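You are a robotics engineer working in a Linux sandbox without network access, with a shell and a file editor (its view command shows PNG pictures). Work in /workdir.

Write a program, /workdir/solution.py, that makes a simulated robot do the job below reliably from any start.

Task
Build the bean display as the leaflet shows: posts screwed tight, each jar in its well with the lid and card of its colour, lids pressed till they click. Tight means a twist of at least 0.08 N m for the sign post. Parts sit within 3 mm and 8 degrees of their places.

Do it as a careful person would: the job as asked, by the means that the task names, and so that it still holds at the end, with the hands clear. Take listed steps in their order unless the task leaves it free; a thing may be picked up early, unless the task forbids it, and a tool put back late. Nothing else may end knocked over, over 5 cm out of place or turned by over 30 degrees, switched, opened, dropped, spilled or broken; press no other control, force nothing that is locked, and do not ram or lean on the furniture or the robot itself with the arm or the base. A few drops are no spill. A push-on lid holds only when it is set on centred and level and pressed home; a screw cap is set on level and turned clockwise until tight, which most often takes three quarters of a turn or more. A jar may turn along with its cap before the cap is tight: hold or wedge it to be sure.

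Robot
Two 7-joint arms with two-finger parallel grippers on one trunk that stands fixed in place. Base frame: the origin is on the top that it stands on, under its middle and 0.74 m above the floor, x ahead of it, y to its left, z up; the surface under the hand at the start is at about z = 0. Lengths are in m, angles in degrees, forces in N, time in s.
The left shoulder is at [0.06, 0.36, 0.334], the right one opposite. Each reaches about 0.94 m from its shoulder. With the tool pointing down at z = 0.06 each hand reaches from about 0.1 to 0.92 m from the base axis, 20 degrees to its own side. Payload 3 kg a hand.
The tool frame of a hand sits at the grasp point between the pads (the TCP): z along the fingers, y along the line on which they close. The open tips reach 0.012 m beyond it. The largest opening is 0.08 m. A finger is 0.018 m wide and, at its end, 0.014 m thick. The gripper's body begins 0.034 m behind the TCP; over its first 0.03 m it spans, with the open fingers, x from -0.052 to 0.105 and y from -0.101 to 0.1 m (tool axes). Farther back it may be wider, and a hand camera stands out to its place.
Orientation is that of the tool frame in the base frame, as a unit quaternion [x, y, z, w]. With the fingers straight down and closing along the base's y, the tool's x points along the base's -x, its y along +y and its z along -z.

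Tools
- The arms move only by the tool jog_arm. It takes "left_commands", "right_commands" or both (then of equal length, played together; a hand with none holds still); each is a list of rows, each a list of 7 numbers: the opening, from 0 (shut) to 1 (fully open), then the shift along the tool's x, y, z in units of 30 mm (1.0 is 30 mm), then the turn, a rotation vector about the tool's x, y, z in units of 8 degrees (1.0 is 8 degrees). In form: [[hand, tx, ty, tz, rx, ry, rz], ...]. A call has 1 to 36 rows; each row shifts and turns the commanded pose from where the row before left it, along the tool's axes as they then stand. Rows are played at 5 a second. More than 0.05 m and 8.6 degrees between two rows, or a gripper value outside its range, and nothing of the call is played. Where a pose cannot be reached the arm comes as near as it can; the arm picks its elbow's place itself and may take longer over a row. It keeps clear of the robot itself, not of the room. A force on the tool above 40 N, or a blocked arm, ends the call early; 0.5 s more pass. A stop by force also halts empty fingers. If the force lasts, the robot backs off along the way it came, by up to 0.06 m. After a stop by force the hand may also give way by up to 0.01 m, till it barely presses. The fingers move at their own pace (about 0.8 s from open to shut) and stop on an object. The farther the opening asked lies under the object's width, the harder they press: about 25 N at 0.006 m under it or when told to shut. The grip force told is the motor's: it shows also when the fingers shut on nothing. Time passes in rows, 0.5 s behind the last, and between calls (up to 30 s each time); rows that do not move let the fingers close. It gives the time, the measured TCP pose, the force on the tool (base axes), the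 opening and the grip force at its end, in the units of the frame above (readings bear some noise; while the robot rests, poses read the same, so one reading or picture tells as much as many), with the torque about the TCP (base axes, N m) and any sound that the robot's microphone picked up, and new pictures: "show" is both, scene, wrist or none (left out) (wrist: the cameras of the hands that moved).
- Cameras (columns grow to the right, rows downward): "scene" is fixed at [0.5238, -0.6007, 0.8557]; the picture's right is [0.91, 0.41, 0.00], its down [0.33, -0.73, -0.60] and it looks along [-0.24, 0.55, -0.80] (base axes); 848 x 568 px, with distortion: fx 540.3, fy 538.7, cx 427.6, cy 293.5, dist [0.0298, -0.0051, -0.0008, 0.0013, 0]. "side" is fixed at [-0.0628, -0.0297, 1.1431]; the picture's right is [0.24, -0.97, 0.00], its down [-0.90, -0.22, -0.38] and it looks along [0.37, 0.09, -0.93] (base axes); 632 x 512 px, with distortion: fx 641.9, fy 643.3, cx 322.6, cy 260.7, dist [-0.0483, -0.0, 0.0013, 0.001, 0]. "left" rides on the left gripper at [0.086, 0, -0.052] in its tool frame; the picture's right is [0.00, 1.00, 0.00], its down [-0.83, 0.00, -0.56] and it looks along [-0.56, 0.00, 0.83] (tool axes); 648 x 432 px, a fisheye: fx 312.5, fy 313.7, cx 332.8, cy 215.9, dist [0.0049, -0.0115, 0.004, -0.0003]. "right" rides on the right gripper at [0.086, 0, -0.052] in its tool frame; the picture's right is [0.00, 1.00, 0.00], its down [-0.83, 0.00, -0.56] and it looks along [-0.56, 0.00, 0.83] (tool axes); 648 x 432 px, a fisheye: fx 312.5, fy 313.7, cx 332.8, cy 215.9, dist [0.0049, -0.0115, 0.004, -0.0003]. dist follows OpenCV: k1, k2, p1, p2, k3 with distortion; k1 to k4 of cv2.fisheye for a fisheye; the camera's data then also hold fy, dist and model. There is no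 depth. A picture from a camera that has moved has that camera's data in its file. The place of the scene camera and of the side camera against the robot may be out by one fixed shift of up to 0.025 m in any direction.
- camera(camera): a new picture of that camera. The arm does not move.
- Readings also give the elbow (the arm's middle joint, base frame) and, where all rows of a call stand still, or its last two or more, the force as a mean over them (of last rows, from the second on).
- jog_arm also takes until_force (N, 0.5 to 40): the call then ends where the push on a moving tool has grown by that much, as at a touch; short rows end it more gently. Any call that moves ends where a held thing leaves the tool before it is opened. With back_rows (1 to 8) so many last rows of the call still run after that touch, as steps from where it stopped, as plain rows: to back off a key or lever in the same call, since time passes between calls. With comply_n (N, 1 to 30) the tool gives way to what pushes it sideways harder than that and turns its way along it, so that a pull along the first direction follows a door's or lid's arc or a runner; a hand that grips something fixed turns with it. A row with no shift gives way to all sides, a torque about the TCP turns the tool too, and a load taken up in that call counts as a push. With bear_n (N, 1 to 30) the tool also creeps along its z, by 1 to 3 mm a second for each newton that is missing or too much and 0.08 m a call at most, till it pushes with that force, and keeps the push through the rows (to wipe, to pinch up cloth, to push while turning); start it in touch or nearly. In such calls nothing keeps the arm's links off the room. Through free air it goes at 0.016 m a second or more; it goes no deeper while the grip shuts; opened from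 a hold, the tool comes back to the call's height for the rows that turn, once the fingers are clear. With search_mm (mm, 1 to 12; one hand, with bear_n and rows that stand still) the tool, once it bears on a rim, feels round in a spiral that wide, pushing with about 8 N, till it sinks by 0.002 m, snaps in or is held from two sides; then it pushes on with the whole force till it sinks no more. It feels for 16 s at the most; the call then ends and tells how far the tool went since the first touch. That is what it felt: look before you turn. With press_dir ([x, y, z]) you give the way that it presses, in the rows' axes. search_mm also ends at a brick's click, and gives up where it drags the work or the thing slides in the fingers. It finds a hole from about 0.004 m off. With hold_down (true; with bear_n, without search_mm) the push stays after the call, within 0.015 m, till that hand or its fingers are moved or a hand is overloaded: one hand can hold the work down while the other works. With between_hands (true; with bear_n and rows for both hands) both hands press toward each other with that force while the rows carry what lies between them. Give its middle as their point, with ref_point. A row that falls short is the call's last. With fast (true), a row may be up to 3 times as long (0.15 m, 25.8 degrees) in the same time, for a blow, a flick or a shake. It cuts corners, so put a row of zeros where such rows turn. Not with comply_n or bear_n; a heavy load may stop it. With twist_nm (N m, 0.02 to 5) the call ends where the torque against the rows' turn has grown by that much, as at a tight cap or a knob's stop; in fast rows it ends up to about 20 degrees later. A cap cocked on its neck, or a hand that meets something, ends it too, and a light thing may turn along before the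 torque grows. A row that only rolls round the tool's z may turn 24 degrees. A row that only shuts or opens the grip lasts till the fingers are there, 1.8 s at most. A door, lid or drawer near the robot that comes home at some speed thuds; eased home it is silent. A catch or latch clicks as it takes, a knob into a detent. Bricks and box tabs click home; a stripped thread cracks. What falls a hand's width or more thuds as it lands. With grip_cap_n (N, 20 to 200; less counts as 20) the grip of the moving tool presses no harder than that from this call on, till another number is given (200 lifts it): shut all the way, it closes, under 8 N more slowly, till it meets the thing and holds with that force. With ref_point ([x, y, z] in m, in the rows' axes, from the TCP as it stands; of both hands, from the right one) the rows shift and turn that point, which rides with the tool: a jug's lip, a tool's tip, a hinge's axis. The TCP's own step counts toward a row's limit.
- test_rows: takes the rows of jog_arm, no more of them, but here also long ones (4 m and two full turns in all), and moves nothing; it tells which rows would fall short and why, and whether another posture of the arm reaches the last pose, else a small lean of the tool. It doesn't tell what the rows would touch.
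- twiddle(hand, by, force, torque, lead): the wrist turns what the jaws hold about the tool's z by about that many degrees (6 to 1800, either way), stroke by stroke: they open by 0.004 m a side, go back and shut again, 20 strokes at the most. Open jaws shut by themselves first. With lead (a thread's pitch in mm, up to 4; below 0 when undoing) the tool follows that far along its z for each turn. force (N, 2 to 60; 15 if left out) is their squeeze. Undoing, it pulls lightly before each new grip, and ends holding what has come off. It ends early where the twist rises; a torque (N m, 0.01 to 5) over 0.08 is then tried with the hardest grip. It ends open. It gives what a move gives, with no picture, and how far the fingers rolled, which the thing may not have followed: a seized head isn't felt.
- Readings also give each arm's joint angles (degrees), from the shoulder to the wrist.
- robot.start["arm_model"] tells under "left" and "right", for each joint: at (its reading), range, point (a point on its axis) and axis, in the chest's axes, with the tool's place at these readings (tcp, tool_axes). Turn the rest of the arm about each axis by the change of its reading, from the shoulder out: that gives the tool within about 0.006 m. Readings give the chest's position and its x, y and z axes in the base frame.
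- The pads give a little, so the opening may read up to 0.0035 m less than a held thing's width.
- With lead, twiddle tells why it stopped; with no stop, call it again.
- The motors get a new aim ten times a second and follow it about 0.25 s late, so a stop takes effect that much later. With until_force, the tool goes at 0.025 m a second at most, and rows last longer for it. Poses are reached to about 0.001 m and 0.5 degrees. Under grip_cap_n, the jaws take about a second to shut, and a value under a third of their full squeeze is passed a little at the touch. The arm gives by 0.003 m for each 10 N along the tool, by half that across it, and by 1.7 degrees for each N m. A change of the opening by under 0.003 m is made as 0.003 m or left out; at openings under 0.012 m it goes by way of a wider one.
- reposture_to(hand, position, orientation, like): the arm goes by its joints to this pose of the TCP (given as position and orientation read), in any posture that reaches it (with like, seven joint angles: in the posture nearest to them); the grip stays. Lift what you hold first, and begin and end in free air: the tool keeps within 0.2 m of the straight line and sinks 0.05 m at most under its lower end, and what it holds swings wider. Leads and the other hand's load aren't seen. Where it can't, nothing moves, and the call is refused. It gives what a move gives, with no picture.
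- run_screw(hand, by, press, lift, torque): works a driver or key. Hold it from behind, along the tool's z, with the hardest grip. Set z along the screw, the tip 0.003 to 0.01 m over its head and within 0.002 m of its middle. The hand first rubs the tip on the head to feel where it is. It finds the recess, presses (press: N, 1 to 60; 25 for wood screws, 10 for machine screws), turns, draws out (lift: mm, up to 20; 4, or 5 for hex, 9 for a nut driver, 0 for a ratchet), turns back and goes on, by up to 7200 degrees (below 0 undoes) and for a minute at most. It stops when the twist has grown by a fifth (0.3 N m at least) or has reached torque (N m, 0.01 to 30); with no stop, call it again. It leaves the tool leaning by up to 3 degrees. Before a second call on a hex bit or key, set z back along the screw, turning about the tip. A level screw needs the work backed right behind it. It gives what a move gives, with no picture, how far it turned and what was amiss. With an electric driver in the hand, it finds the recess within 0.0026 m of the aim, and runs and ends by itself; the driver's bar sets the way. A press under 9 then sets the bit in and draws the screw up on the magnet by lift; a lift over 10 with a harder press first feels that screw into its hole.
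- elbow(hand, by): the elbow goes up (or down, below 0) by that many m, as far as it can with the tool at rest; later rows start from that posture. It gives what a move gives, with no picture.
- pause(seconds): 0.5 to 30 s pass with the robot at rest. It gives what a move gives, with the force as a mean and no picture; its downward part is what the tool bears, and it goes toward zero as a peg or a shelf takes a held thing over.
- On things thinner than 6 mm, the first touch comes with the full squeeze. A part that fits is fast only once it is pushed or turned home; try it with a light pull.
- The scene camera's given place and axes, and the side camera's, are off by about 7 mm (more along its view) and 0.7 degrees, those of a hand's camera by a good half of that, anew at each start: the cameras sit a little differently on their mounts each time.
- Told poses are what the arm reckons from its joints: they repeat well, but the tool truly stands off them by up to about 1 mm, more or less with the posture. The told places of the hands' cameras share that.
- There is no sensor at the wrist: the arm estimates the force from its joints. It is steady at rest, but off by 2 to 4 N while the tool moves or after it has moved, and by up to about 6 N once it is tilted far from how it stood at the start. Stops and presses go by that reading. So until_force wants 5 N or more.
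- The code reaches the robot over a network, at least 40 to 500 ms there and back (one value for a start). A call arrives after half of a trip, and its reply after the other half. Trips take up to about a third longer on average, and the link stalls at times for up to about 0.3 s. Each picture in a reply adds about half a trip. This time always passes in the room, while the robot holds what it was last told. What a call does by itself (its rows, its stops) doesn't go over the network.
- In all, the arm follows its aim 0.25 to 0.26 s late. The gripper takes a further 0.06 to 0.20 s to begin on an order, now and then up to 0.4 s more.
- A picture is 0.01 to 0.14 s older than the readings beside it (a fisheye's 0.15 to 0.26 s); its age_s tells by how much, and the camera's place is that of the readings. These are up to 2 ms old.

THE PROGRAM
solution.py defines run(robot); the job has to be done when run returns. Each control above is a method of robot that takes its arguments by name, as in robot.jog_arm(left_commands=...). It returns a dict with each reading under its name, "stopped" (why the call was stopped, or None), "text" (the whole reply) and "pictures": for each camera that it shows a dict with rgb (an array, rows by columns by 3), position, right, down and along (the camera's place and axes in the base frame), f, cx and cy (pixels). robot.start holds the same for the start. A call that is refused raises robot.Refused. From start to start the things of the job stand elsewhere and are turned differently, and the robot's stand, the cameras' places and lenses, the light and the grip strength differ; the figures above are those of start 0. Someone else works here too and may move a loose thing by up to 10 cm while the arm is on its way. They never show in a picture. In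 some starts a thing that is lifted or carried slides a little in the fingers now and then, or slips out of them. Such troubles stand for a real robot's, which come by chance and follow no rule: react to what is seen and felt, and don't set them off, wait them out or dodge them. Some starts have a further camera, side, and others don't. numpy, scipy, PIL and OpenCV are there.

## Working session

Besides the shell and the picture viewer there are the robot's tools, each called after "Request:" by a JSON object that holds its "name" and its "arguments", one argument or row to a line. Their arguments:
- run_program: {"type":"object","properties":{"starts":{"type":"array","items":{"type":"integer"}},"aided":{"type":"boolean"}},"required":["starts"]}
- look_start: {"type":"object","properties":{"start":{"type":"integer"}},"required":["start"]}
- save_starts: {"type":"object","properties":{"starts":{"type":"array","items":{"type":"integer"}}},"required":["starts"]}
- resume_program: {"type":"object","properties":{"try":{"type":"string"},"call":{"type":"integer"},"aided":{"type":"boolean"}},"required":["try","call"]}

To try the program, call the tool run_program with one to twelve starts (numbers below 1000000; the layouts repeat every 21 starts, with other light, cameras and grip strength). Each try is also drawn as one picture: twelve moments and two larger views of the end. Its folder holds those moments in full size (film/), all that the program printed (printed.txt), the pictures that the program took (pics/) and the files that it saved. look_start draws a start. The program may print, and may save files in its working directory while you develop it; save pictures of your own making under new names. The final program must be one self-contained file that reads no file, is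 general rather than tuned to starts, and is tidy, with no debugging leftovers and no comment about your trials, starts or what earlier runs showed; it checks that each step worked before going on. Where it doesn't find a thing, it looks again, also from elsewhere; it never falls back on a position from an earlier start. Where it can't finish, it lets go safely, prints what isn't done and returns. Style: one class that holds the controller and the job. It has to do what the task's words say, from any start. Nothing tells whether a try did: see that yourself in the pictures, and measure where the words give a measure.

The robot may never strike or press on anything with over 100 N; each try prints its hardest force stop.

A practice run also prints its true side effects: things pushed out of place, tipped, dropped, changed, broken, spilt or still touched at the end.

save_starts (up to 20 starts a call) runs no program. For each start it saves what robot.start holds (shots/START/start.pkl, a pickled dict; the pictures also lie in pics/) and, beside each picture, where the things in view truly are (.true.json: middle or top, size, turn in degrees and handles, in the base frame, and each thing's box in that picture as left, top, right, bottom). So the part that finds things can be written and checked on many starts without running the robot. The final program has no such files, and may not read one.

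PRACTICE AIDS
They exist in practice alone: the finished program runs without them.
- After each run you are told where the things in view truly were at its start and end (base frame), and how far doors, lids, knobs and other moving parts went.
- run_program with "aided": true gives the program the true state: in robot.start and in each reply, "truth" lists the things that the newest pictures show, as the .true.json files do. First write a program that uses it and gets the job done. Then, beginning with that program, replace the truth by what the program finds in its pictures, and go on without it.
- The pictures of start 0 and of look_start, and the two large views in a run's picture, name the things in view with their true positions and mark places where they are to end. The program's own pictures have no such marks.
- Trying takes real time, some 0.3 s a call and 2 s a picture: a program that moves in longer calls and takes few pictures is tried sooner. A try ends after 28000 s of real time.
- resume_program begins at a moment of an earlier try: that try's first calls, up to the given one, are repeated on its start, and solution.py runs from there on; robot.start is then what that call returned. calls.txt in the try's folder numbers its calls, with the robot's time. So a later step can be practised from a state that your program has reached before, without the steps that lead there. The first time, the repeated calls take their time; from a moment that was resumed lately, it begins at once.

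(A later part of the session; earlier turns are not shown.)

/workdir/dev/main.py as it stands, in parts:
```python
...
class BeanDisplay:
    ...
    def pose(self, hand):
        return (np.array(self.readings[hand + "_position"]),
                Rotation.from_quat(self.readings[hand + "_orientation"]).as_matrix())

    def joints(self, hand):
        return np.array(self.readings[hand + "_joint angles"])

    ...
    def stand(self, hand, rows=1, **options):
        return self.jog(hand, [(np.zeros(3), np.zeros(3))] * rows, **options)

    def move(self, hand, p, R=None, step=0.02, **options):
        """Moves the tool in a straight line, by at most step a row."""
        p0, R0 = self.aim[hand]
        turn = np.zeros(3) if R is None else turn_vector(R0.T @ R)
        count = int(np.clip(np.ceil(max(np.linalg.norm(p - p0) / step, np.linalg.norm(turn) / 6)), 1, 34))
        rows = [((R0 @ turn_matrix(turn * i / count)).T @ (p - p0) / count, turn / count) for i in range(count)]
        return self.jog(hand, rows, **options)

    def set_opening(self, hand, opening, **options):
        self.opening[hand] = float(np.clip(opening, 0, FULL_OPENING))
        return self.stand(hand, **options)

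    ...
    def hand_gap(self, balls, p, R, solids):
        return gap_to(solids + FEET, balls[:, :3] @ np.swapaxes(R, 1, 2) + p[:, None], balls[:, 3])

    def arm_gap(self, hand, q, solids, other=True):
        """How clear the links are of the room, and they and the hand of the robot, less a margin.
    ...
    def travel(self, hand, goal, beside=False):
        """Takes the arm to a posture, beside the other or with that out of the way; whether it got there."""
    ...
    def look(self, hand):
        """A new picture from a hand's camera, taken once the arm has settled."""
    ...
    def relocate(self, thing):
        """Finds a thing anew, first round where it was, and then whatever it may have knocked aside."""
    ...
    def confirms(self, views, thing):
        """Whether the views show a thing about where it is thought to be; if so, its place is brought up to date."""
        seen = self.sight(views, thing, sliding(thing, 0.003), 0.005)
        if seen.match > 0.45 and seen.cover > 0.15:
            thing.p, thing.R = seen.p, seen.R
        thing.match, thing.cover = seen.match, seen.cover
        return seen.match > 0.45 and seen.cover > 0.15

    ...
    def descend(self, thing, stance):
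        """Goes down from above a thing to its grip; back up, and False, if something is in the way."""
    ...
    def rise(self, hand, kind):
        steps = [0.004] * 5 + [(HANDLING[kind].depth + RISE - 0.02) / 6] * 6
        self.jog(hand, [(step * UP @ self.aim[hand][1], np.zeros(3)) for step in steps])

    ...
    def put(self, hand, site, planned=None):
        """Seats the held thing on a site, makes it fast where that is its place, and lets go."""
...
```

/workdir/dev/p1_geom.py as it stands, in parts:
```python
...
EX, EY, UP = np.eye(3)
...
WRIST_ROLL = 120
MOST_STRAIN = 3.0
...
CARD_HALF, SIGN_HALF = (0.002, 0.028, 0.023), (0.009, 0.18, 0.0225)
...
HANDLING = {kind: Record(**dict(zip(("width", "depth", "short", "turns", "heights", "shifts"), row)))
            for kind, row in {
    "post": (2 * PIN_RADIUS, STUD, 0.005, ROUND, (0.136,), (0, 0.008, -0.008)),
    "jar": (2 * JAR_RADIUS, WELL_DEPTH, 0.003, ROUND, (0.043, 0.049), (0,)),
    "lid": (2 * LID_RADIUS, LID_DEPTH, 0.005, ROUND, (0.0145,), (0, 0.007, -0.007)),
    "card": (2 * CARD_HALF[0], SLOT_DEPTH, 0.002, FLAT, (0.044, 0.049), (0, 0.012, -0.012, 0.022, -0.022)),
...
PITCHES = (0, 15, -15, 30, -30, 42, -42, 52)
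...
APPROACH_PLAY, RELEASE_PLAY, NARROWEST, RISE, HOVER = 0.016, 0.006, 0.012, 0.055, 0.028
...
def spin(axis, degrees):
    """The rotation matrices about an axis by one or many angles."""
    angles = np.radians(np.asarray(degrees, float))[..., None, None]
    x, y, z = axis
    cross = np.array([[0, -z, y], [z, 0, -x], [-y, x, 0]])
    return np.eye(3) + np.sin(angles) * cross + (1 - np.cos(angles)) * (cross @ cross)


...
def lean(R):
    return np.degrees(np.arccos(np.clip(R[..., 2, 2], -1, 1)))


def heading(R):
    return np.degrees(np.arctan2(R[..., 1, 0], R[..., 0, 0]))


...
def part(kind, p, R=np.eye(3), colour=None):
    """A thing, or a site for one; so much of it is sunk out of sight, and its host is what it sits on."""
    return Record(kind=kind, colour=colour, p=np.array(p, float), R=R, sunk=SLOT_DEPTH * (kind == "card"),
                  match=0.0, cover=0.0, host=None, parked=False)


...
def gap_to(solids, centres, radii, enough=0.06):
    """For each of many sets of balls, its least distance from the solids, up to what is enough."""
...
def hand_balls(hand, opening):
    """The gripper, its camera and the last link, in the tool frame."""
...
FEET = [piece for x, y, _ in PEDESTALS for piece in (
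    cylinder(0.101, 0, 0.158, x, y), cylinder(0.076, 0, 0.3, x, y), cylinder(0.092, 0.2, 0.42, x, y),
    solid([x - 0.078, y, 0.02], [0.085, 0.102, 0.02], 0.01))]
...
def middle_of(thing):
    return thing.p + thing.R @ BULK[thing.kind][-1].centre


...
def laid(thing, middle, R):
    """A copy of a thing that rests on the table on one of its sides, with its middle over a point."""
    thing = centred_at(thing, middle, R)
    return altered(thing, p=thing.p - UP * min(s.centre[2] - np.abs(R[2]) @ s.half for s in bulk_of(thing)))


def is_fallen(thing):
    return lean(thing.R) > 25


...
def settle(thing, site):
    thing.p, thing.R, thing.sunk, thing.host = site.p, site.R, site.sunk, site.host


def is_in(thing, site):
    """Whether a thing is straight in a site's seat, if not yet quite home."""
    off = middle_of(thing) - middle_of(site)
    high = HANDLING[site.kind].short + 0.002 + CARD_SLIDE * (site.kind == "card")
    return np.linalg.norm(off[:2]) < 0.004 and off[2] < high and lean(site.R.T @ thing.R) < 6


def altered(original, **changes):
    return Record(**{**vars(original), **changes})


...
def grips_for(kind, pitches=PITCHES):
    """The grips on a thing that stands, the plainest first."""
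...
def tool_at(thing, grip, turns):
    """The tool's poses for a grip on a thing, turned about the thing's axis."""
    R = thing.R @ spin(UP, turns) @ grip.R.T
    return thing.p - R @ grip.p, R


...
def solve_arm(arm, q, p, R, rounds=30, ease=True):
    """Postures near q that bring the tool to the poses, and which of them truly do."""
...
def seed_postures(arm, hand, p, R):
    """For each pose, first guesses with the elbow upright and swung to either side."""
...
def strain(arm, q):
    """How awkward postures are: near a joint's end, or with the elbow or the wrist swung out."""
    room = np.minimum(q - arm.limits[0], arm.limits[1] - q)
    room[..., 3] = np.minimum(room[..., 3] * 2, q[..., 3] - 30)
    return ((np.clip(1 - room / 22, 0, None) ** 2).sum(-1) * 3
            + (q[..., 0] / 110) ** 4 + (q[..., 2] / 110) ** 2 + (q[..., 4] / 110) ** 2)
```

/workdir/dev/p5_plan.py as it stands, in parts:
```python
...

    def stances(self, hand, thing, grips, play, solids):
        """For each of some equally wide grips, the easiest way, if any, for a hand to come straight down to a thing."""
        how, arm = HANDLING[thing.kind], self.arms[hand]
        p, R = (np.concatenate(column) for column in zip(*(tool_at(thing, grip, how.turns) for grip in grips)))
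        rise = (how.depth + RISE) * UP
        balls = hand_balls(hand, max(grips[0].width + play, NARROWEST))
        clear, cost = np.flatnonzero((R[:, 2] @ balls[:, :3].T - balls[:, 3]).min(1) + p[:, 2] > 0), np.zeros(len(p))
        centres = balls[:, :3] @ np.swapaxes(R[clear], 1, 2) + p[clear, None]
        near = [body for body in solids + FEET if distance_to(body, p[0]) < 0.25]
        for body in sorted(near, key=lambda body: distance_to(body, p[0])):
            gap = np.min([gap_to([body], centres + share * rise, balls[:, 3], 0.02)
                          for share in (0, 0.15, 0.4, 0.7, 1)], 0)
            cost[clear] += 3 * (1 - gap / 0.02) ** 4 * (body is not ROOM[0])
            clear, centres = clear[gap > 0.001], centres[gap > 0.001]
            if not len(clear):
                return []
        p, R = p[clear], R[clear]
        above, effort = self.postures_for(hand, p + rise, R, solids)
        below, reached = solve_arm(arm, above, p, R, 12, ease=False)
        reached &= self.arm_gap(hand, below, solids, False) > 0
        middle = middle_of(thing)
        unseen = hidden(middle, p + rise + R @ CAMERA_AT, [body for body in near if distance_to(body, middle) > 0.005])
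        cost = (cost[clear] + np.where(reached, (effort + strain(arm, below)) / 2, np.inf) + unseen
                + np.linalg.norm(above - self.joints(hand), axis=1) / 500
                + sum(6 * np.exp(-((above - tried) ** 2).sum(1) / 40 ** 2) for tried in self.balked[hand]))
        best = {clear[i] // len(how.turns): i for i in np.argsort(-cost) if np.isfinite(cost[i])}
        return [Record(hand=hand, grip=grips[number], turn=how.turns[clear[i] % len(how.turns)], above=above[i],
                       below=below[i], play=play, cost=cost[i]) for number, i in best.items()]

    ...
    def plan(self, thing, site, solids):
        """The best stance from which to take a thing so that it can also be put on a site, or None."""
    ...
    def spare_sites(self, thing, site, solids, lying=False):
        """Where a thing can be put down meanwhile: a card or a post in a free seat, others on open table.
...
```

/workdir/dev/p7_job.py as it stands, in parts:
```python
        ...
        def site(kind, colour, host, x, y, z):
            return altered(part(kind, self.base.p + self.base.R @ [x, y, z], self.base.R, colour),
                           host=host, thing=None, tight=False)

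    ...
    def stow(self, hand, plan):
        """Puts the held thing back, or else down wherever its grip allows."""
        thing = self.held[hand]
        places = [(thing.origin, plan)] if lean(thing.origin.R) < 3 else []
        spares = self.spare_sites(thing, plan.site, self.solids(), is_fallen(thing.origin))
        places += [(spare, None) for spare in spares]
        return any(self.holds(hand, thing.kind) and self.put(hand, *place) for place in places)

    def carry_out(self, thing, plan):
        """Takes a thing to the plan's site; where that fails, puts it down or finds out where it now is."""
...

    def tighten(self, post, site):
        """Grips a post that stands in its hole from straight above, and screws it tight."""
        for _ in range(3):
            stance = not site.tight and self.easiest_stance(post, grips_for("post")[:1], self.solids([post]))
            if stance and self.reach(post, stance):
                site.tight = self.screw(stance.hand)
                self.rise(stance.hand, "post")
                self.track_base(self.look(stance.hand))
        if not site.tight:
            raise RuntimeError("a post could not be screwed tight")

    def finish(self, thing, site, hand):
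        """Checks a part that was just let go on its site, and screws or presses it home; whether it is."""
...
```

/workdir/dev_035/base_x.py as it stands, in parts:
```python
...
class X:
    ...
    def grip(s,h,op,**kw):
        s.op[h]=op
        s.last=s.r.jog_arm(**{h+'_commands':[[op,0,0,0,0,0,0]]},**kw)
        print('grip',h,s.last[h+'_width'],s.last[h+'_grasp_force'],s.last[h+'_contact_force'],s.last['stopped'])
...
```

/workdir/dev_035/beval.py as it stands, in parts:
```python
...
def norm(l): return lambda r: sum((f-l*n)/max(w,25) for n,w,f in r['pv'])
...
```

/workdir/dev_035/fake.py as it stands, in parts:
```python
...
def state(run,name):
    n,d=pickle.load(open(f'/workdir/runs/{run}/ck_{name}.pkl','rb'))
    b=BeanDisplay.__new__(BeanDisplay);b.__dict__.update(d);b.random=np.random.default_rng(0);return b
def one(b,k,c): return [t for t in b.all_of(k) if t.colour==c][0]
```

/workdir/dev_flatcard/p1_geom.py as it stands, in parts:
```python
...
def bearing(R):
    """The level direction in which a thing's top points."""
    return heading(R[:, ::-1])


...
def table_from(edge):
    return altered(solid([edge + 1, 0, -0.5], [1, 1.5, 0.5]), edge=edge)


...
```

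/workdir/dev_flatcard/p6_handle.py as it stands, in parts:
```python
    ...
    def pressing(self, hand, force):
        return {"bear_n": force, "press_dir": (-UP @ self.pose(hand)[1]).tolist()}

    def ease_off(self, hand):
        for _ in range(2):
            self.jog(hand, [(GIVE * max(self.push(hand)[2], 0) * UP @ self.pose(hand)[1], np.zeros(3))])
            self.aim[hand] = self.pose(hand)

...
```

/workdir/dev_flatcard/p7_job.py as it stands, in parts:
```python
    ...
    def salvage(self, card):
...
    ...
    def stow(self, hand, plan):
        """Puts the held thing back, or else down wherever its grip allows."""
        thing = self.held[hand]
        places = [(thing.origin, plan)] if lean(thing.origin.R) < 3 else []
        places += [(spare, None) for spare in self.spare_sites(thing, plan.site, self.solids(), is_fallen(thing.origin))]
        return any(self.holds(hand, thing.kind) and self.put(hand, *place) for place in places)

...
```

```bash
cd /workdir && cp dev/p7_job.py /tmp/p7_fixed.py && for f in p1_geom p2_vision p3_motion p4_look p5_plan p6_handle p7_job; do diff -U1 dev_035/$f.py dev_flatcard/$f.py | tail -n +3; done; cat dev/e_card.py; cat dev/ksim.py; cat dev/res.sh
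```

```text
@@ -13,3 +13,3 @@
 import numpy as np
-from scipy.ndimage import gaussian_filter1d
+from scipy.ndimage import gaussian_filter1d, minimum_filter
 from scipy.optimize import least_squares
@@ -66,2 +66,3 @@
     "well": (0.016, WELL_DEPTH, 0.002, ROUND, (0.018,), (0,)),
+    "face": (0.016, 0.0, 0.0, FLAT, (0.0,), (0,)),
 }.items()}
@@ -79,2 +80,6 @@
 CARD_SLIDE = 0.007
+# A card that lies flat is pressed so far from its bottom and dragged until so much of it juts out over the
+# table's edge. The fingers go down so far beyond it, and tip it up by this angle as they shut.
+FACE, DRAG_FORCE, JUT, BEYOND, SCOOP = 0.02, 10, 0.018, 0.014, 30
+TWISTS = np.array([60, 25, 0])
 # Room that the fingers leave, and how high over a seat's mouth the hand travels and takes its aim.
@@ -132,2 +137,7 @@
 
+def bearing(R):
+    """The level direction in which a thing's top points."""
+    return heading(R[:, ::-1])
+
+
 def pointing_down(yaw=0.0, pitch=0.0):
@@ -146,2 +156,6 @@
 
+def table_from(edge):
+    return altered(solid([edge + 1, 0, -0.5], [1, 1.5, 0.5]), edge=edge)
+
+
 def placed(solids, p, R):
@@ -230,2 +244,3 @@
     "well": [cylinder(WELL_RADIUS, 0, WELL_DEPTH)],
+    "face": [cylinder(CARD_HALF[2], 0, 0)],
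     "holder": [solid([0, 0, HOLDER_TOP / 2], [0.023, 0.052, HOLDER_TOP / 2])],
@@ -235,5 +250,4 @@
 }
-# The table and the walls ahead and behind; the robot's mast, and the berth that it gives its arms' feet.
-ROOM = [solid([0.3, 0, -0.5], [1.5, 1.5, 0.5]), solid([1.215, 0, 0.5], [0.5, 1.5, 1]),
-        solid([-0.95, 0, 0.5], [0.5, 1.5, 1])]
+# The walls ahead and behind; the robot's mast, and the berth that it gives its arms' feet.
+WALLS = [solid([1.215, 0, 0.5], [0.5, 1.5, 1]), solid([-0.95, 0, 0.5], [0.5, 1.5, 1])]
 MAST = [cylinder(0.052, 0, 0.07), cylinder(0.04, 0, 0.09), solid([-0.02, 0, 0.096], [0.094, 0.028, 0.013], 0.005),
@@ -276,2 +290,6 @@
 
+def is_flat(card):
+    return abs(card.R[2, 0]) > 0.8
+
+
 def apart(a, b):
@@ -429,4 +447,4 @@
     offset = p - 0.2 * R[:, :, 2] - arm.point[0]
-    bearing = -SIDE[hand] * np.degrees(np.arctan2(offset[:, 1], offset[:, 0]))
-    roll = bearing + SIDE[hand] * heading(R @ np.diag([-1.0, 1.0, -1.0]))
+    outward = -SIDE[hand] * np.degrees(np.arctan2(offset[:, 1], offset[:, 0]))
+    roll = outward + SIDE[hand] * heading(R @ np.diag([-1.0, 1.0, -1.0]))
     seeds = []
@@ -434,3 +452,3 @@
         q = np.tile([swing, 15, -swing, 140, wrist, 25 if abs(wrist) < 90 else 0, -wrist], (len(p), 1)) * 1.0
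-        q[:, 0] += bearing
+        q[:, 0] += outward
         q[:, 6] = (q[:, 6] + roll + 225) % 360 - 225
@@ -295,2 +295,15 @@
 
+def find_table_edge(views):
+    """Where the table ends behind the robot: the line across it along which the views change most."""
+    grid = np.moveaxis(np.mgrid[-0.25:-0.02:0.001, -0.7:0.7:0.01, :1], 0, -1)[:, :, 0]
+    total, count = 0.0, 20.0
+    for view in views:
+        pixels = project(view, grid)
+        seen = in_frame(view, pixels, 8) & (np.linalg.norm(grid - view.p, axis=-1) < 0.7)
+        seen[seen] = ~hidden(view.p, grid[seen], view.solids)
+        change = np.linalg.norm(gaussian_filter1d(sample(view.rgb, pixels), 1.5, axis=0, order=1), axis=2)
+        total, count = total + (seen * np.sqrt(change)).sum(1), count + seen.sum(1)
+    return grid[np.argmax(total / count), 0, 0]
+
+
 def solve_mount(views, sightings):
@@ -413,3 +426,3 @@
         if thing.kind not in ("card", "sign"):
-            seen.R = spin(UP, heading(seen.R[:, ::-1])) @ spin(EY, lean(seen.R))
+            seen.R = spin(UP, bearing(seen.R)) @ spin(EY, lean(seen.R))
         upward = max(np.vstack([np.eye(3), -np.eye(3)]), key=seen.R[2].dot)
@@ -436,2 +449,18 @@
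 
+def lettering(views, card, solids):
+    """How much the views speak for a card's name being at the top of its pose; zero if no face shows."""
+    band, vote = np.moveaxis(np.mgrid[:1, -0.018:0.018:0.001, 0.005:0.016:0.001], 0, -1)[0], 0.0
+    for view in views:
+        facing = unit(view.p - middle_of(card)) @ card.R[:, 0]
+        middle = middle_of(card) + np.sign(facing) * CARD_HALF[0] * card.R[:, 0]
+        points = (middle + np.array([band, -band]) @ card.R.T).reshape(2, -1, 3)
+        pixels = project(view, points)
+        seen = np.all([in_frame(view, some) & ~hidden(view.p, half, view.solids + solids)
+                       for some, half in zip(pixels, points)], 0)
+        if abs(facing) > 0.35 and np.linalg.norm(view.p - middle) < 0.4 and seen.mean() > 0.4:
+            upper, lower = sample(view.rgb, pixels)[:, seen].std(1).sum(1)
+            vote += np.log((upper + 1) / (lower + 1))
+    return vote
+
+
 def right_way_up(views, seen, was, solids):
@@ -439,3 +468,3 @@
 
-    A sign topples away from where it was, and a card that leans has its top up.
+    A sign topples away from where it was, and a card that leans mostly has its top up.
     """
@@ -443,2 +472,4 @@
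         vote = openness(views, seen, solids)
+    elif seen.kind == "card":
+        vote = lettering(views, seen, solids) + round(2 * seen.R[2, 2])
     elif seen.kind == "sign" and is_fallen(seen):
@@ -446,3 +477,3 @@
     else:
-        vote = seen.R[2, 2] + 1e-9 if seen.kind == "card" else 1
+        vote = 1
     return seen if vote > 0 else centred_at(seen, middle_of(seen), seen.R @ spin(EY, 180)) if vote else None
@@ -19,2 +19,3 @@
         self.base = None
+        self.table = table_from(-1.0)
         self.order = []
@@ -100,3 +101,3 @@
                  solid([0.3, middle + 0.74 + 0.5, 0], [1.5, 0.5, 0.35])]
-        return ROOM + MAST + sides + self.bulks(without) + ([] if self.surveyed else UNSEEN)
+        return [self.table] + WALLS + MAST + sides + self.bulks(without) + ([] if self.surveyed else UNSEEN)
 
@@ -168,2 +168,3 @@
                 self.berths.append(altered(thing))
+        self.table = table_from(find_table_edge(views))
         self.surveyed = True
@@ -9,3 +9,4 @@
         balls = hand_balls(hand, max(grips[0].width + play, NARROWEST))
-        clear, cost = np.flatnonzero((R[:, 2] @ balls[:, :3].T - balls[:, 3]).min(1) + p[:, 2] > 0), np.zeros(len(p))
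+        lowest = (R[:, 2] @ balls[:, :3].T - balls[:, 3]).min(1) + p[:, 2]
+        clear, cost = np.flatnonzero((lowest > 0) | (p[:, 0] < self.table.edge)), np.zeros(len(p))
         centres = balls[:, :3] @ np.swapaxes(R[clear], 1, 2) + p[clear, None]
@@ -15,3 +16,3 @@
                           for share in (0, 0.15, 0.4, 0.7, 1)], 0)
-            cost[clear] += 3 * (1 - gap / 0.02) ** 4 * (body is not ROOM[0])
+            cost[clear] += 3 * (1 - gap / 0.02) ** 4 * (body is not self.table)
             clear, centres = clear[gap > 0.001], centres[gap > 0.001]
@@ -167,7 +167,4 @@
     def take(self, thing, stance):
-        """Grips a thing and lifts it; False if it was not caught."""
-        hand = stance.hand
-        if not self.reach(thing, stance):
-            return False
-        opening = self.opening[hand]
+        """Grips the thing between the fingers and lifts it; False if it was not caught."""
+        hand, opening = stance.hand, self.opening[stance.hand]
         self.set_opening(hand, 0, rows=2)
@@ -196,10 +193,15 @@
 
+    def pressing(self, hand, force):
+        return {"bear_n": force, "press_dir": (-UP @ self.pose(hand)[1]).tolist()}
+
+    def ease_off(self, hand):
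+        for _ in range(2):
+            self.jog(hand, [(GIVE * max(self.push(hand)[2], 0) * UP @ self.pose(hand)[1], np.zeros(3))])
+            self.aim[hand] = self.pose(hand)
+
     def bear(self, hand, force, **options):
         """Presses straight down and takes the load off again; returns the height that the tool sank to."""
-        down = -UP @ self.pose(hand)[1]
-        self.stand(hand, 12, bear_n=force, press_dir=down.tolist(), **options)
+        self.stand(hand, 12, **self.pressing(hand, force), **options)
         height = self.pose(hand)[0][2]
-        for _ in range(2):
-            self.jog(hand, [(-down * GIVE * max(self.push(hand)[2], 0), np.zeros(3))])
-            self.aim[hand] = self.pose(hand)
+        self.ease_off(hand)
         return height
@@ -1,2 +1,94 @@
 
+    # ------------------------------------------------------------------------ a card that lies flat
+
+    def route_to_edge(self, start, solids):
+        """Points a centimetre apart on a roomy way over the table to its edge behind the robot."""
+        grid = np.moveaxis(np.mgrid[0:0.8:0.01, -0.55:0.551:0.01, :1], 0, -1)[:, :, 0]
+        grid += [self.table.edge + 2 * CARD_HALF[2] - JUT - FACE, self.base.p[1], start[2]]
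+        room = gap_to(solids[1:] + FEET, grid.reshape(-1, 1, 3), np.zeros(1), 0.13).reshape(grid.shape[:2])
+        effort = 1 + (0.07 / np.maximum(room, 0.02)) ** 4
+        ahead = np.where(grid[..., 0] == grid[0, 0, 0], effort, np.inf)
+        for _ in range(200):
+            ahead = np.minimum.reduce([ahead, *(minimum_filter(ahead, size) + length * effort
+                                                for size, length in (((1, 3), 1), ((3, 1), 1), (3, 1.41)))])
+        cells = np.moveaxis(np.indices(room.shape), 0, -1).reshape(-1, 2)
+        way = [np.linalg.norm(grid - start, axis=-1).argmin()]
+        while cells[way[-1], 0] > 0:
+            way.append(np.where(np.abs(cells - cells[way[-1]]).max(1) == 1, ahead.ravel(), np.inf).argmin())
+        return grid.reshape(-1, 3)[way]
+
+    def stroke(self, face, way, turn, solids):
+        """A stance from which the fingertips can drag a card some way along, turning it, and where the tool ends."""
+        grips = [altered(grip, R=grip.R @ R) for grip in grips_for("face") for R in spin(UP, range(0, 180, 20))]
+        stances = [stance for hand in HANDS for stance in self.stances(hand, face, grips, 0, solids)]
+        shares, rises = np.r_[0:1:15j, 1, 1], np.r_[np.zeros(15), RISE / 2, RISE]
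+        paths = [np.outer(shares, way[:count][-1] - face.p) for count in (14, 8, 4)]
+        rooms = [gap_to(solids[1:], (face.p + path)[:, None], np.zeros(1), 0.04) for path in paths]
+        paths = [path for path, room in zip(paths, rooms) if room.min() > room[0] - 0.008] or paths[-1:]
+
+        def cost(choice):
+            stance, path, turned = choice
+            return stance.cost + stance.grip.cost / 2 - 30 * np.linalg.norm(path[-1]) - abs(turned) / 20
+
+        for stance, path, turned in sorted(itertools.product(stances, paths, np.clip(turn, -TWISTS, TWISTS)), key=cost):
+            hand, (p, R) = stance.hand, tool_at(face, stance.grip, stance.turn + turned * shares)
+            p += path + np.outer(rises, UP)
+            gaps = self.hand_gap(hand_balls(hand, stance.grip.width), p, R, solids[1:])
+            if gaps.min() >= min(gaps[0], 0.008):
+                q, reached = solve_arm(self.arms[hand], np.tile(stance.below, (len(p), 1)), p, R, 12, ease=False)
+                if reached.all() and self.arm_gap(hand, q, solids, False).min() > 0:
+                    return stance, p[-3], R[-3]
+        raise RuntimeError("a card lies flat where it cannot be slid away")
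+
+    def shove(self, card):
+        """Drags a flat card by its face toward the table's edge, which it is to reach with its top ahead."""
+        face = part("face", card.p + FACE * card.R[:, 2] + CARD_HALF[0] * UP)
+        solids, turn = self.solids([card]), 180 - bearing(card.R) % 360
+        way = self.route_to_edge(face.p, solids)
+        if abs(turn) > 10 or len(way) > 9:
+            way = way[:-5] if len(way) > 9 else way[-1:] + 0.1 * EX
+        stance, p, R = self.stroke(face, way, turn, solids)
+        hand, offset = stance.hand, face.p - card.p
+        self.set_opening(hand, stance.grip.width)
+        if not self.travel(hand, stance.above):
+            return self.balked[hand].append(stance.above)
+        if self.confirms([self.look(hand)], card) and self.descend(altered(face, p=card.p + offset), stance):
+            start, axes = self.pose(hand)
+            self.stand(hand, 6, **self.pressing(hand, DRAG_FORCE))
+            if self.pose(hand)[0][2] < start[2] - 0.0045 or self.move(
+                    hand, np.r_[p[:2], self.aim[hand][0][2]], R, 0.005, **self.pressing(hand, DRAG_FORCE))["stopped"]:
+                self.balked[hand].append(stance.above)
+            turned = spin(UP, heading(self.pose(hand)[1] @ axes.T))
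+            card.p, card.R = np.r_[self.pose(hand)[0][:2], start[2]] + turned @ (card.p - start), turned @ card.R
+            self.ease_off(hand)
+            self.rise(hand, "face")
+        if not self.confirms([self.look(hand)], card) or card.match < 0.7:
+            self.relocate(card)
+
+    def scoop(self, card):
+        """Takes a card that juts out over the table's edge by its faces, and stands it in a free seat."""
+        tipped = altered(card, p=card.p + BEYOND * card.R[:, 2], R=spin(UP, bearing(card.R)) @ spin(EY, 90 - SCOOP))
+        stances = [stance for hand in HANDS
+                   for stance in self.stances(hand, tipped, grips_for("card")[:1], 0.066, self.solids())]
+        for stance in sorted(stances, key=lambda stance: stance.cost):
+            hand = stance.hand
+            self.set_opening(hand, stance.grip.width + stance.play)
+            if self.travel(hand, stance.above) and self.descend(tipped, stance):
+                self.move(hand, self.aim[hand][0] + card.p - tipped.p, step=0.004, until_force=9)
+                self.take(card, stance)
+                return self.recover(card, altered(stance, site=None))
+            self.balked[hand].append(stance.above)
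+
+    def salvage(self, card):
+        """Stands a flat card up again, and tells whether that worked. It would buckle if it were taken by its edges."""
+        for _ in range(16):
+            top = card.p + 2 * CARD_HALF[2] * card.R[:, 2]
+            if abs(self.table.edge - JUT - top[0]) > 0.003 or card.R[0, 2] > -0.98:
+                self.shove(card)
+            else:
+                self.scoop(card)
+            if not is_flat(card):
+                return True
+        return False
+
     # ------------------------------------------------------------------------------------- the job
@@ -131,3 +223,3 @@
 
-        return min(direct, key=cost, default=None)
+        return min(direct, key=cost, default=(None, None))
 
@@ -140,10 +232,7 @@
 
-    def carry_out(self, thing, plan):
-        """Takes a thing to the plan's site; where that fails, puts it down or finds out where it now is."""
+    def recover(self, thing, plan):
+        """Puts a thing down if the plan's hand still has it, and else finds out where it now is."""
         hand = plan.hand
-        if self.take(thing, plan) and self.put(hand, plan.site, plan.put):
-            return True
         if self.held[hand] is not None and self.stow(hand, plan):
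-            self.balked[hand].append(plan.above)
-            return False
+            return self.balked[hand].append(plan.above)
         if self.held[hand] is not None:
@@ -154,3 +243,9 @@
         self.relocate(thing)
-        return False
+
+    def carry_out(self, thing, plan):
+        """Takes a thing to the plan's site; whether that worked."""
+        done = self.reach(thing, plan) and self.take(thing, plan) and self.put(plan.hand, plan.site, plan.put)
+        if not done:
+            self.recover(thing, plan)
+        return done
 
@@ -192,9 +287,10 @@
             sites = self.open_sites(kind)
-            choice = sites and self.choose(sites)
-            if not choice:
+            thing, plan = self.choose(sites)
+            flat = [card for card in self.all_of(kind) if kind == "card" and is_flat(card)]
+            if plan:
+                if (self.carry_out(thing, plan) and any(plan.site is site for site in sites)
+                        and self.finish(thing, plan.site, plan.hand)):
+                    plan.site.thing = thing
+            elif not (flat and self.salvage(flat[0])):
                 break
-            thing, plan = choice
-            if (self.carry_out(thing, plan) and any(plan.site is site for site in sites)
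-                    and self.finish(thing, plan.site, plan.hand)):
-                plan.site.thing = thing
         if self.open_sites(kind):
def drop_card(b,colour,at,yaw):
    card=[c for c in b.all_of('card') if c.colour==colour][0]
    site=part('card',at,spin(UP,yaw)@spin(EY,20),colour)
    plan=b.plan(card,site,b.solids([card]));h=plan.hand
    assert b.reach(card,plan) and b.take(card,plan) and b.travel(h,plan.put.above)
    b.move(h,b.aim[h][0]-.04*UP)
    b.let_go(h);card.p=card.p*[1,1,0]
    return card
def run(robot):
    def f(b):
        if not b.surveyed:
            b.survey();b.lay_out();print('edge',b.table.edge)
            x=b.open_spots(b.all_of('lid')[0],np.eye(3),b.solids(),12);x=min(x,key=lambda s:np.linalg.norm(s.p-[.18,-.2,0]))
            drop_card(b,'green',x.p+.005*UP,40);ckpt(b,'flat')
        card=[c for c in b.all_of('card') if c.colour=='green'][0]
        b.relocate(card)
        print('SALVAGE',b.salvage(card),b.width('left'),b.width('right'))
        for h in HANDS: b.look(h)
    guarded(robot,f)
from fake import *
def kin(b,card,verbose=True):
    "perfect drags"
    b.set_opening=lambda *a,**k:None;stroke=b.stroke;log=[]
    class Done(Exception): pass
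    def k(face,way,turn,solids):
        t0=time.time();st,p,R=stroke(face,way,turn,solids);p0,R0=tool_at(face,st.grip,st.turn);T=R@R0.T
        card.p,card.R=p+T@(card.p-p0),T@card.R
        log.append(f'{st.hand[0]}{180-lean(R):.0f}>{(middle_of(card)[:2]*100).round().astype(int).tolist()}@{heading(card.R[:,::-1]):.0f}({time.time()-t0:.0f}s)');raise Done
    b.stroke=k;shove=b.shove
    def s(c):
        try: shove(c)
        except Done: pass
    b.shove=s
    def tv(h,q,*a): log.append('SCOOP '+h);raise Done
    b.travel=tv
    try: b.salvage(card);log.append('NO END')
    except Done: pass
    except RuntimeError as e: log.append('FAIL')
    return log
if __name__=='__main__':
    b=state('040_start13','flat');c=one(b,'card','green');settle(c,laid(c,np.array([.144,-.12,0]),spin(UP,20)@spin(EY,90)))
    print(kin(b,c))
#!/bin/bash
# res.sh run ckptname exp.py : builds solution.py with the checkpoint embedded
cd /workdir; dev/build.sh $3
python3 - <<P
import base64,zlib,pickle
raw=open('runs/$1/ck_$2.pkl','rb').read()
open('solution.py','a').write('\nSTATE=%r\n'%base64.b64encode(zlib.compress(raw)).decode())
print('resume at call',pickle.loads(raw)[0])
P
```

```bash
cd /workdir && grep -v "^      #" runs/043_start13/log.txt | cut -c1-190 | sed 's/-- ckpt//' | head -60
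```

```text
   RELOCATE green card
   FOUND [ 0.6 10.9  2. ] lean 90.0 0.0
 76 SHOVE from [ 143.3 -120.7    2. ] 20.0 tilt 0.0 TRUE[ 0.7 -0.3 -0. ]
  stroke left pitch 15 by [-132.5  -28.1    0. ] turn 60.0 cost 0.4 cpu 7
   RELOCATE green card
   FOUND [-43.2 -75.6  -0. ] lean 90.0 0.0
 95 SHOVE from [ 101.5 -197.3    2. ] 20.0 tilt 0.0 TRUE[ 0.5 -0.7 -0. ]
  stroke left pitch 30 by [-30.7  28.6   0. ] turn 25.0 cost 0.7 cpu 15
   [106] SHORT left by [-0.7  1.  -3.2] [-0.05  0.1  -0.01] at [  68.9 -169.1   20. ] q [ 37.9  51.7  55.  130.8  64.4 -18.3  60.8] | []
 109 SHOVE from [  71.8 -168.1    2. ] 44.0 tilt 0.0 TRUE[ 0.2  0.1 -0. ]
  stroke right pitch 30 by [-101.6   20.4    0. ] turn -0.0 cost 2.5 cpu 18
   [115] REFUSED reposture_to right [-38.  66.  78. 169. -66.  73.  69.] [ 0.07 -0.17  0.08]
   [116] REFUSED reposture_to right [-38.  66.  78. 169. -66.  73.  69.] [ 0.07 -0.17  0.08]
   [116] REFUSED reposture_to right [-40.  68.  90. 168. -56.  78.  69.] [ 0.07 -0.16  0.12]
   [116] REFUSED reposture_to right [-38.  66.  78. 169. -66.  73.  69.] [ 0.07 -0.17  0.08]
   [116] REFUSED reposture_to right [-40.  68.  90. 168. -56.  78.  69.] [ 0.07 -0.16  0.12]
   [116] REFUSED reposture_to right [-41.  69.  95. 167. -50.  81.  69.] [ 0.08 -0.15  0.15]
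   [116] REFUSED reposture_to right [-38.  66.  78. 169. -66.  73.  69.] [ 0.07 -0.17  0.08]
   [116] REFUSED reposture_to right [-40.  68.  90. 168. -56.  78.  69.] [ 0.07 -0.16  0.12]
   [116] REFUSED reposture_to right [-41.  69.  95. 167. -50.  81.  69.] [ 0.08 -0.15  0.15]
   TRAVEL FAILED right () [-38.  66.  78. 169. -66.  73.  69.] from [-42.  70. 101. 167. -45.  84.  69.] mate [-19. -35.  -0.  95.  -0.  85.   0.]
 116 SHOVE from [  71.8 -168.1    2. ] 44.0 tilt 0.0 TRUE[ 0.2  0.1 -0. ]
  stroke left pitch 15 by [-31.6  20.4   0. ] turn -0.0 cost 1.1 cpu 21
   [132] SHORT left by [-0.4  0.9 -3.1] [0. 0. 0.] at [  39.3 -149.7   18.7] q [  47.9   39.3   31.5  133.1  -61.1    7.5 -177.9] | []
 135 SHOVE from [  40.6 -147.1    2. ] 45.0 tilt 0.0 TRUE[-0.6 -0.9 -0. ]
  stroke left pitch 15 by [-30.5  -0.6   0. ] turn -0.0 cost 1.0 cpu 25
   [146] SHORT left by [-1.6  1.1 -3.1] [ 0.51  0.01 -0.04] at [   7.9 -149.8   19.1] q [  46.    45.4   44.3  122.8  -34.6   40.6 -115.7] | []
 149 SHOVE from [  10.9 -147.8    2. ] 44.0 tilt 0.0 TRUE[ 0.1 -1.2 -0. ]
  stroke right pitch 15 by [-40.7   0.    0. ] turn 25.0 cost 3.5 cpu 26
 169 SHOVE from [ -30.  -145.8    2. ] 68.0 tilt 0.0 TRUE[ 2.  -0.2 -0. ]
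  stroke right pitch 15 by [49.1  8.8  0. ] turn 25.0 cost 2.9 cpu 32
   [176] jog_arm right stopped in row 5 (right hand): the force on the tool passed its limit at 58 N (the readings are from after the stop) [ -12.4 -144.8   18.2] [-2.4  0.   1.6]
 180 SHOVE from [ -13.3 -141.6    2. ] 76.0 tilt 0.0 TRUE[ 0.3 -0.4 -0. ]
  stroke right pitch 15 by [32.   4.7  0. ] turn 25.0 cost 7.2 cpu 33
 191 SHOVE from [  15.3 -137.6    2. ] 100.0 tilt 0.0 TRUE[ 0.7 -0.4 -0. ]
  stroke left pitch 15 by [-27.8  -9.3   0. ] turn -0.0 cost 2.0 cpu 34
   [207] SHORT left by [-1.1  1.6 -3.1] [ 0.38  0.12 -0.48] at [ -12.2 -148.5   19.1] q [  47.4   46.1   45.   122.6  -35.2   40.7 -113.7] | ['stops so far: 1, the hardest at 58 N']
 210 SHOVE from [ -11.8 -145.4    2. ] 99.0 tilt 0.0 TRUE[ 1.8 -0.6 -0. ]
  stroke left pitch 15 by [29.3  8.6  0. ] turn -0.0 cost 2.6 cpu 38
   TRAVEL FAILED left () [ 47.  38.  49. 123. -30.  49.  46.] from [-39. -40.  -1. 135.  -0.  85.   0.] mate [-38. -20.  -1.  70.  -0.  85.   0.]
 218 SHOVE from [ -11.8 -145.4    2. ] 99.0 tilt 0.0 TRUE[ 1.8 -0.6 -0. ]
  stroke right pitch 15 by [29.3  8.6  0. ] turn 25.0 cost 8.2 cpu 57
   [231] jog_arm right stopped in row 6 (right hand): the force on the tool passed its limit at 45 N (the readings are from after the stop) [ -10.8 -148.    18.2] [-2.1  0.5  2.2]
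 236 SHOVE from [  13.3 -138.     2. ] 119.0 tilt 0.0 TRUE[ 0.7 -1.  -0. ]
  stroke left pitch 15 by [-26.8  -9.2   0. ] turn -0.0 cost 2.0 cpu 63
 254 SHOVE from [ -11.7 -146.1    2. ] 117.0 tilt 0.0 TRUE[ 0.7 -0.9 -0. ]
  stroke right pitch 15 by [28.3  9.   0. ] turn 25.0 cost 7.9 cpu 68
 272 SHOVE from [   9.4 -140.6    2. ] 136.0 tilt 0.0 TRUE[ 1.6 -0.4 -0. ]
  stroke right pitch 15 by [-43.6  -7.1   0. ] turn 25.0 cost 6.2 cpu 72
   [280] SHORT right by [-1.6 -0.7 -2.9] [0. 0. 0.] at [ -32.4 -149.5   18.4] q [ 40.5 -62.  113.5 165.4  88.7  61.2 -69.8] | ['stops so far: 2, the hardest at 58 N']
 283 SHOVE from [ -32.1 -146.7    2. ] 159.0 tilt 0.0 TRUE[ 1.1 -0.3 -0. ]
  stroke right pitch 30 by [47.3  8.   0. ] turn 21.0 cost 2.6 cpu 73
   [292] jog_arm right stopped in row 4 (right hand): the force on the tool passed its limit at 40 N (the readings are from after the stop) [ -27.9 -146.5   19. ] [-1.5 -1.4  2.2]
 297 SHOVE from [  14.2 -140.7    2. ] -180.0 tilt 0.0 TRUE[-0.2 -0.3 -0. ]
  stroke left pitch 15 by [-29.2  -9.1   0. ] turn -0.0 cost 1.9 cpu 77
   [313] SHORT left by [-1.2  0.8 -3.1] [-0.14 -0.07  0.16] at [ -12.  -150.    19.1] q [  47.9   45.9   44.6  122.6  -35.    40.2 -113.9] | ['stops so far: 3, the hardest at 58 N']
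SALVAGE False 0.0164 0.0158
```

```bash
cd /workdir && cp dev_flatcard/p[0-9]_*.py dev/ && cat dev/ed.py && cat dev/fake.py | head -40 && python3 - <<'E'
p='dev/p7_job.py'
s=open(p).read()
old="""        places += [(spare, None) for spare in self.spare_sites(thing, plan.site, self.solids(), is_fallen(thing.origin))]
"""
new="""        spares = self.spare_sites(thing, plan.site, self.solids(), is_fallen(thing.origin))
        places += [(spare, None) for spare in spares]
"""
assert old in s
s=s.replace(old,new)
a=s.index("    def route_to_edge");b=s.index("    def scoop")
s=s[:a]+'''    def course_to_edge(self, start, turn, solids):
        """The shifts and turns, in small steps, that take a flat card over roomy table to the edge behind the robot.

        A long course ends short of the edge, for another look.
        """
        grid = np.moveaxis(np.mgrid[0:0.8:0.01, -0.55:0.551:0.01, :1], 0, -1)[:, :, 0]
        grid += [self.table.edge + 2 * CARD_HALF[2] - JUT - FACE, self.base.p[1], start[2]]
        room = gap_to(solids[1:] + FEET, grid.reshape(-1, 1, 3), np.zeros(1), 0.13).reshape(grid.shape[:2])
        effort = 1 + (0.07 / np.maximum(room, 0.02)) ** 4
        ahead = np.where(grid[..., 0] == grid[0, 0, 0], effort, np.inf)
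        for _ in range(200):
            ahead = np.minimum.reduce([ahead, *(minimum_filter(ahead, size) + length * effort
                                                for size, length in (((1, 3), 1), ((3, 1), 1), (3, 1.41)))])
        cells = np.moveaxis(np.indices(room.shape), 0, -1).reshape(-1, 2)
        way = [np.linalg.norm(grid - start, axis=-1).argmin()]
        while cells[way[-1], 0] > 0:
            way.append(np.where(np.abs(cells - cells[way[-1]]).max(1) == 1, ahead.ravel(), np.inf).argmin())
        points, turning = grid.reshape(-1, 3)[way], 1 + int(abs(turn) / 8)
        spot = np.argmax(np.minimum(room.ravel()[way], 0.05 + points[:, 0] / 2))
        points = np.vstack([start, points[:spot], [points[spot]] * turning, points[spot:]])
        points = points[:-4] if len(points) > 14 else points
        return points - start, turn * np.clip((np.arange(len(points)) - spot - 1) / turning, 0, 1)

    def headway(self, hand, q, p, R, solids, other):
        """For each posture, through how many of its row of poses it gets clear and at ease, and at what cost."""
        arm, balls = self.arms[hand], hand_balls(hand, HANDLING["face"].width)
        going, steps, cost = np.arange(len(q)), np.zeros(len(q)), np.zeros(len(q))
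        while len(going) and (step := int(steps.max())) < p.shape[1]:
            q, reached = solve_arm(arm, q, p[going, step], R[going, step], 4, ease=False)
            gap = np.minimum(self.hand_gap(balls, p[going, step], R[going, step], solids[1:]),
                             self.arm_gap(hand, q, solids, other))
            reached &= (gap > 0.002) & (strain(arm, q) < MOST_STRAIN) & (np.abs(q[:, 4]) < WRIST_ROLL)
            going, q = going[reached], q[reached]
            steps[going] += 1
            cost[going] += strain(arm, q) + 2 * np.clip(1 - gap[reached] / 0.03, 0, 1)
        return steps, cost

    def stroke(self, face, shifts, turns, solids):
        """The stance from which the fingertips can follow a course farthest, with the tool's poses along it."""
        ways = list(itertools.product(grips_for("face", PITCHES[:5]), range(0, 360, 30)))
        p, R = map(np.array, zip(*(tool_at(face, grip, turn + np.r_[0, 0, turns]) for grip, turn in ways)))
        p += np.vstack([RISE * UP, RISE / 2 * UP, shifts])
        stances = []
        for hand, arm in self.arms.items():
            for seeds in seed_postures(arm, hand, p[:, 0], R[:, 0]).swapaxes(0, 1):
                above = solve_arm(arm, seeds, p[:, 0], R[:, 0])[0]
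                steps, cost = self.headway(hand, above, p, R, solids, False)
                cost = cost / 8 - steps / (1 + self.distaste(hand, above))
                stances += [Record(hand=hand, grip=ways[i][0], turn=ways[i][1], above=above[i], cost=cost[i],
                                   p=p[i, 3:int(steps[i])], R=R[i, 3:int(steps[i])]) for i in np.flatnonzero(steps > 4)]
        if not stances:
            raise RuntimeError("a card lies flat where it cannot be slid away")
        return min(stances, key=lambda stance: stance.cost + stance.grip.cost / 2)

    def rub(self, stance):
        """Presses the fingertips on what is under them and follows a stroke, while that stays there."""
        hand, floor = stance.hand, self.pose(stance.hand)[0][2] - 0.005
        for first in range(0, len(stance.p), 4):
            p, R = stance.p[first:first + 4], stance.R[first:first + 4]
            self.stand(hand, 5, **self.pressing(hand, DRAG_FORCE))
            steps, _ = self.headway(hand, self.joints(hand)[None], p[None], R[None], stance.solids, True)
            if self.pose(hand)[0][2] < floor or steps[0] < len(p) or self.move(
                    hand, np.r_[p[-1, :2], self.aim[hand][0][2]], R[-1], 0.005, until_force=12)["stopped"]:
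                self.balked[hand] += [] if first else [stance.above]
                break

    def shove(self, card):
        """Drags a flat card by its face toward the table's edge, which it is to reach with its top ahead."""
        face, solids = part("face", card.p + FACE * card.R[:, 2] + CARD_HALF[0] * UP), self.solids([card])
        stance = self.stroke(face, *self.course_to_edge(face.p, 180 - bearing(card.R) % 360, solids), solids)
        hand, offset = stance.hand, face.p - card.p
        self.set_opening(hand, stance.grip.width)
        if not self.travel(hand, stance.above):
            return self.balked[hand].append(stance.above)
        if self.confirms([self.look(hand)], card) and self.descend(altered(face, p=card.p + offset), stance):
            start, axes = self.pose(hand)
            self.rub(altered(stance, solids=solids))
            turned = spin(UP, heading(self.pose(hand)[1] @ axes.T))
            card.p, card.R = np.r_[self.pose(hand)[0][:2], start[2]] + turned @ (card.p - start), turned @ card.R
            self.ease_off(hand)
            self.rise(hand, "face")
        if not self.confirms([self.look(hand)], card) or card.match < 0.7:
            self.relocate(card)

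'''+s[b:]
old=s[s.index("            if plan:\n                if (self.carry_out"):s.index("            elif not (flat and")]
new='''            if plan:
                seated = self.carry_out(thing, plan) or self.fell_in(thing, plan)
                if seated and any(plan.site is site for site in sites) and self.finish(thing, plan.site, plan.hand):
                    plan.site.thing = thing
'''
s=s.replace(old,new)
s=s.replace('''    def tighten(self''','''    def fell_in(self, thing, plan):
        """Whether a thing that got away has dropped into its seat; if so, the hand goes back over it.

        That is not enough for a lid, which is pressed on while it is held.
        """
        self.stance = plan.put
        return thing.kind != "lid" and is_in(thing, plan.site) and self.travel(plan.hand, plan.put.above)

    def tighten(self''')
open(p,'w').write(s)
p='dev/p5_plan.py'
s=open(p).read()
old="""                + np.linalg.norm(above - self.joints(hand), axis=1) / 500
                + sum(6 * np.exp(-((above - tried) ** 2).sum(1) / 40 ** 2) for tried in self.balked[hand]))
"""
new="""                + np.linalg.norm(above - self.joints(hand), axis=1) / 500 + self.distaste(hand, above))
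"""
assert old in s
s=s.replace(old,new).replace('''    def stances(self''','''    def distaste(self, hand, q):
        """The added cost of postures that are like those from which the hand has failed."""
        return sum(6 * np.exp(-((q - tried) ** 2).sum(1) / 40 ** 2) for tried in self.balked[hand])

    def stances(self''')
open(p,'w').write(s)
p='dev/p1_geom.py'
s=open(p).read().replace("TWISTS = np.array([60, 25, 0])\n","")
open(p,'w').write(s)
E
cat > dev/ksim.py <<'E'
from fake import *
def kin(b,card,verbose=True):
    "perfect drags"
    b.set_opening=lambda *a,**k:None;stroke=b.stroke;log=[]
    class Done(Exception): pass
    def k(face,shifts,turns,solids):
        t0=time.time();st=stroke(face,shifts,turns,solids);p,R=st.p[-1],st.R[-1];p0,R0=tool_at(face,st.grip,st.turn);T=R@R0.T
        card.p,card.R=p+T@(card.p-p0),T@card.R
        log.append(f'{st.hand[0]}{180-lean(R):.0f} {len(st.p)}/{len(shifts)-1}>{(middle_of(card)[:2]*100).round().astype(int).tolist()}@{heading(card.R[:,::-1]):.0f}({time.time()-t0:.0f}s)');raise Done
    b.stroke=k;shove=b.shove
    def s(c):
        try: shove(c)
        except Done: pass
    b.shove=s
    def tv(h,q,*a): log.append(f'SCOOP {h} {q.round().astype(int).tolist()}');raise Done
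    b.travel=tv
    try: b.salvage(card);log.append('NO END')
    except Done: pass
    except RuntimeError as e: log.append('FAIL')
    return log
if __name__=='__main__':
    b=state('040_start13','flat');c=one(b,'card','green');settle(c,laid(c,np.array([.144,-.12,0]),spin(UP,20)@spin(EY,90)))
    print(kin(b,c))
    b=state('044_start104','449');b.table=table_from(-.088);c=one(b,'card','green');print(middle_of(c),bearing(c.R))
    print(kin(b,c))
E
dev/build.sh; python3 dev/ksim.py
```

```text
def sub(f, old, new, n=1):
    s=open('/workdir/dev/'+f).read()
    assert s.count(old)>=1, (f, old[:70])
    assert n!=1 or s.count(old)==1, (f,'multiple',old[:70])
    open('/workdir/dev/'+f,'w').write(s.replace(old,new))
def between(f, start, end, new):
    s=open('/workdir/dev/'+f).read()
    i=s.index(start); j=s.index(end,i+1) if end else len(s)
    open('/workdir/dev/'+f,'w').write(s[:i]+new+s[j:])
from off import *
class Fake:
    class Refused(Exception): pass
    def __init__(s,st):
        s.start=pickle.load(open(f'/workdir/shots/{st}/start.pkl','rb'))
def world(st):
    b=BeanDisplay(Fake(st));T=truths(st)
    sg=[t for t in T if t[0]=='sign'][0][2]
    b.base=part('base',[0.255 if sg[0]>.34 else .205,0.03-0.05*round((0.03-sg[1])/.05),0]);b.things=[b.base]
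    lids=list(COLOURS)
    for k,c,p,yaw in T:
        if k=='post':
            d=spin(UP,yaw)@EX
            b.things+=[part('post',np.r_[p[:2],.018]),part('post',np.r_[p[:2],.018]+.06*d)]
        elif k=='lid': b.things.append(part(k,p*[1,1,0],colour=lids.pop()))
        elif k=='card': b.things.append(part(k,np.r_[p[:2],.005],spin(UP,yaw+90),c))
        elif k=='sign': b.things.append(part(k,p*[1,1,0],spin(UP,yaw+90)))
        else: b.things.append(part(k,p*[1,1,0],colour=c))
    posts, cards = b.all_of("post"), b.all_of("card")
    b.things += [part("holder", *midway(posts, posts[0].p - posts[1].p)),part("rack", *midway(cards, sum(card.R[:, 1] for card in cards))),part('leaflet',[b.base.p[0]+.245,b.base.p[1],0])]
    for t in posts: t.host=b.all_of('holder')[0]
    for t in cards: t.host=b.all_of('rack')[0]
    b.surveyed=True;b.order=list(COLOURS)
    return b,T
def steps(b):
    for t,y in zip(b.all_of('post'),(HOLE_Y,-HOLE_Y)): yield t,b.site('post',None,HOLE_X,y,BASE_TOP)
    for k,x,z in (('jar',WELL_X,BASE_TOP-WELL_DEPTH),('lid',WELL_X,BASE_TOP-WELL_DEPTH+JAR_HEIGHT-LID_DEPTH),('card',SLOT_X,BASE_TOP-SLOT_DEPTH)):
        for c,y in zip(b.order,STATIONS): yield [t for t in b.all_of(k) if t.colour==c][0],b.site(k,c,x,y,z)
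    yield b.all_of('sign')[0],b.site('sign',None,HOLE_X,0,BASE_TOP+WOOD)
    for t,y in zip(b.all_of('finial'),(HOLE_Y,-HOLE_Y)): yield t,b.site('finial',None,HOLE_X,y,BASE_TOP+WOOD+PIN-FINIAL_DEPTH)
def pitch_of(g): return round(np.degrees(np.arcsin(-g.R[0,2])))

def state(run,name):
    n,d=pickle.load(open(f'/workdir/runs/{run}/ck_{name}.pkl','rb'))
    b=BeanDisplay.__new__(BeanDisplay);b.__dict__.update(d);b.random=np.random.default_rng(0);return b
def one(b,k,c): return [t for t in b.all_of(k) if t.colour==c][0]
['l15 14/40>[9, -16]@81(2s)', 'l15 17/27>[6, -15]@180(1s)', 'l15 9/12>[-1, -15]@180(1s)', 'r15 9/9>[-8, -14]@180(1s)', 'SCOOP right [100, 25, 44, 143, -42, 85, -89]']
[ 0.22 -0.19  0.  ] -1.979572451845979
['l0 5/50>[18, -22]@-2(1s)', 'l0 32/46>[9, -15]@-172(2s)', 'r30 15/15>[-4, -15]@180(1s)', 'r15 6/6>[-8, -14]@180(1s)', 'SCOOP right [100, 25, 44, 143, -42, 85, -89]']
```

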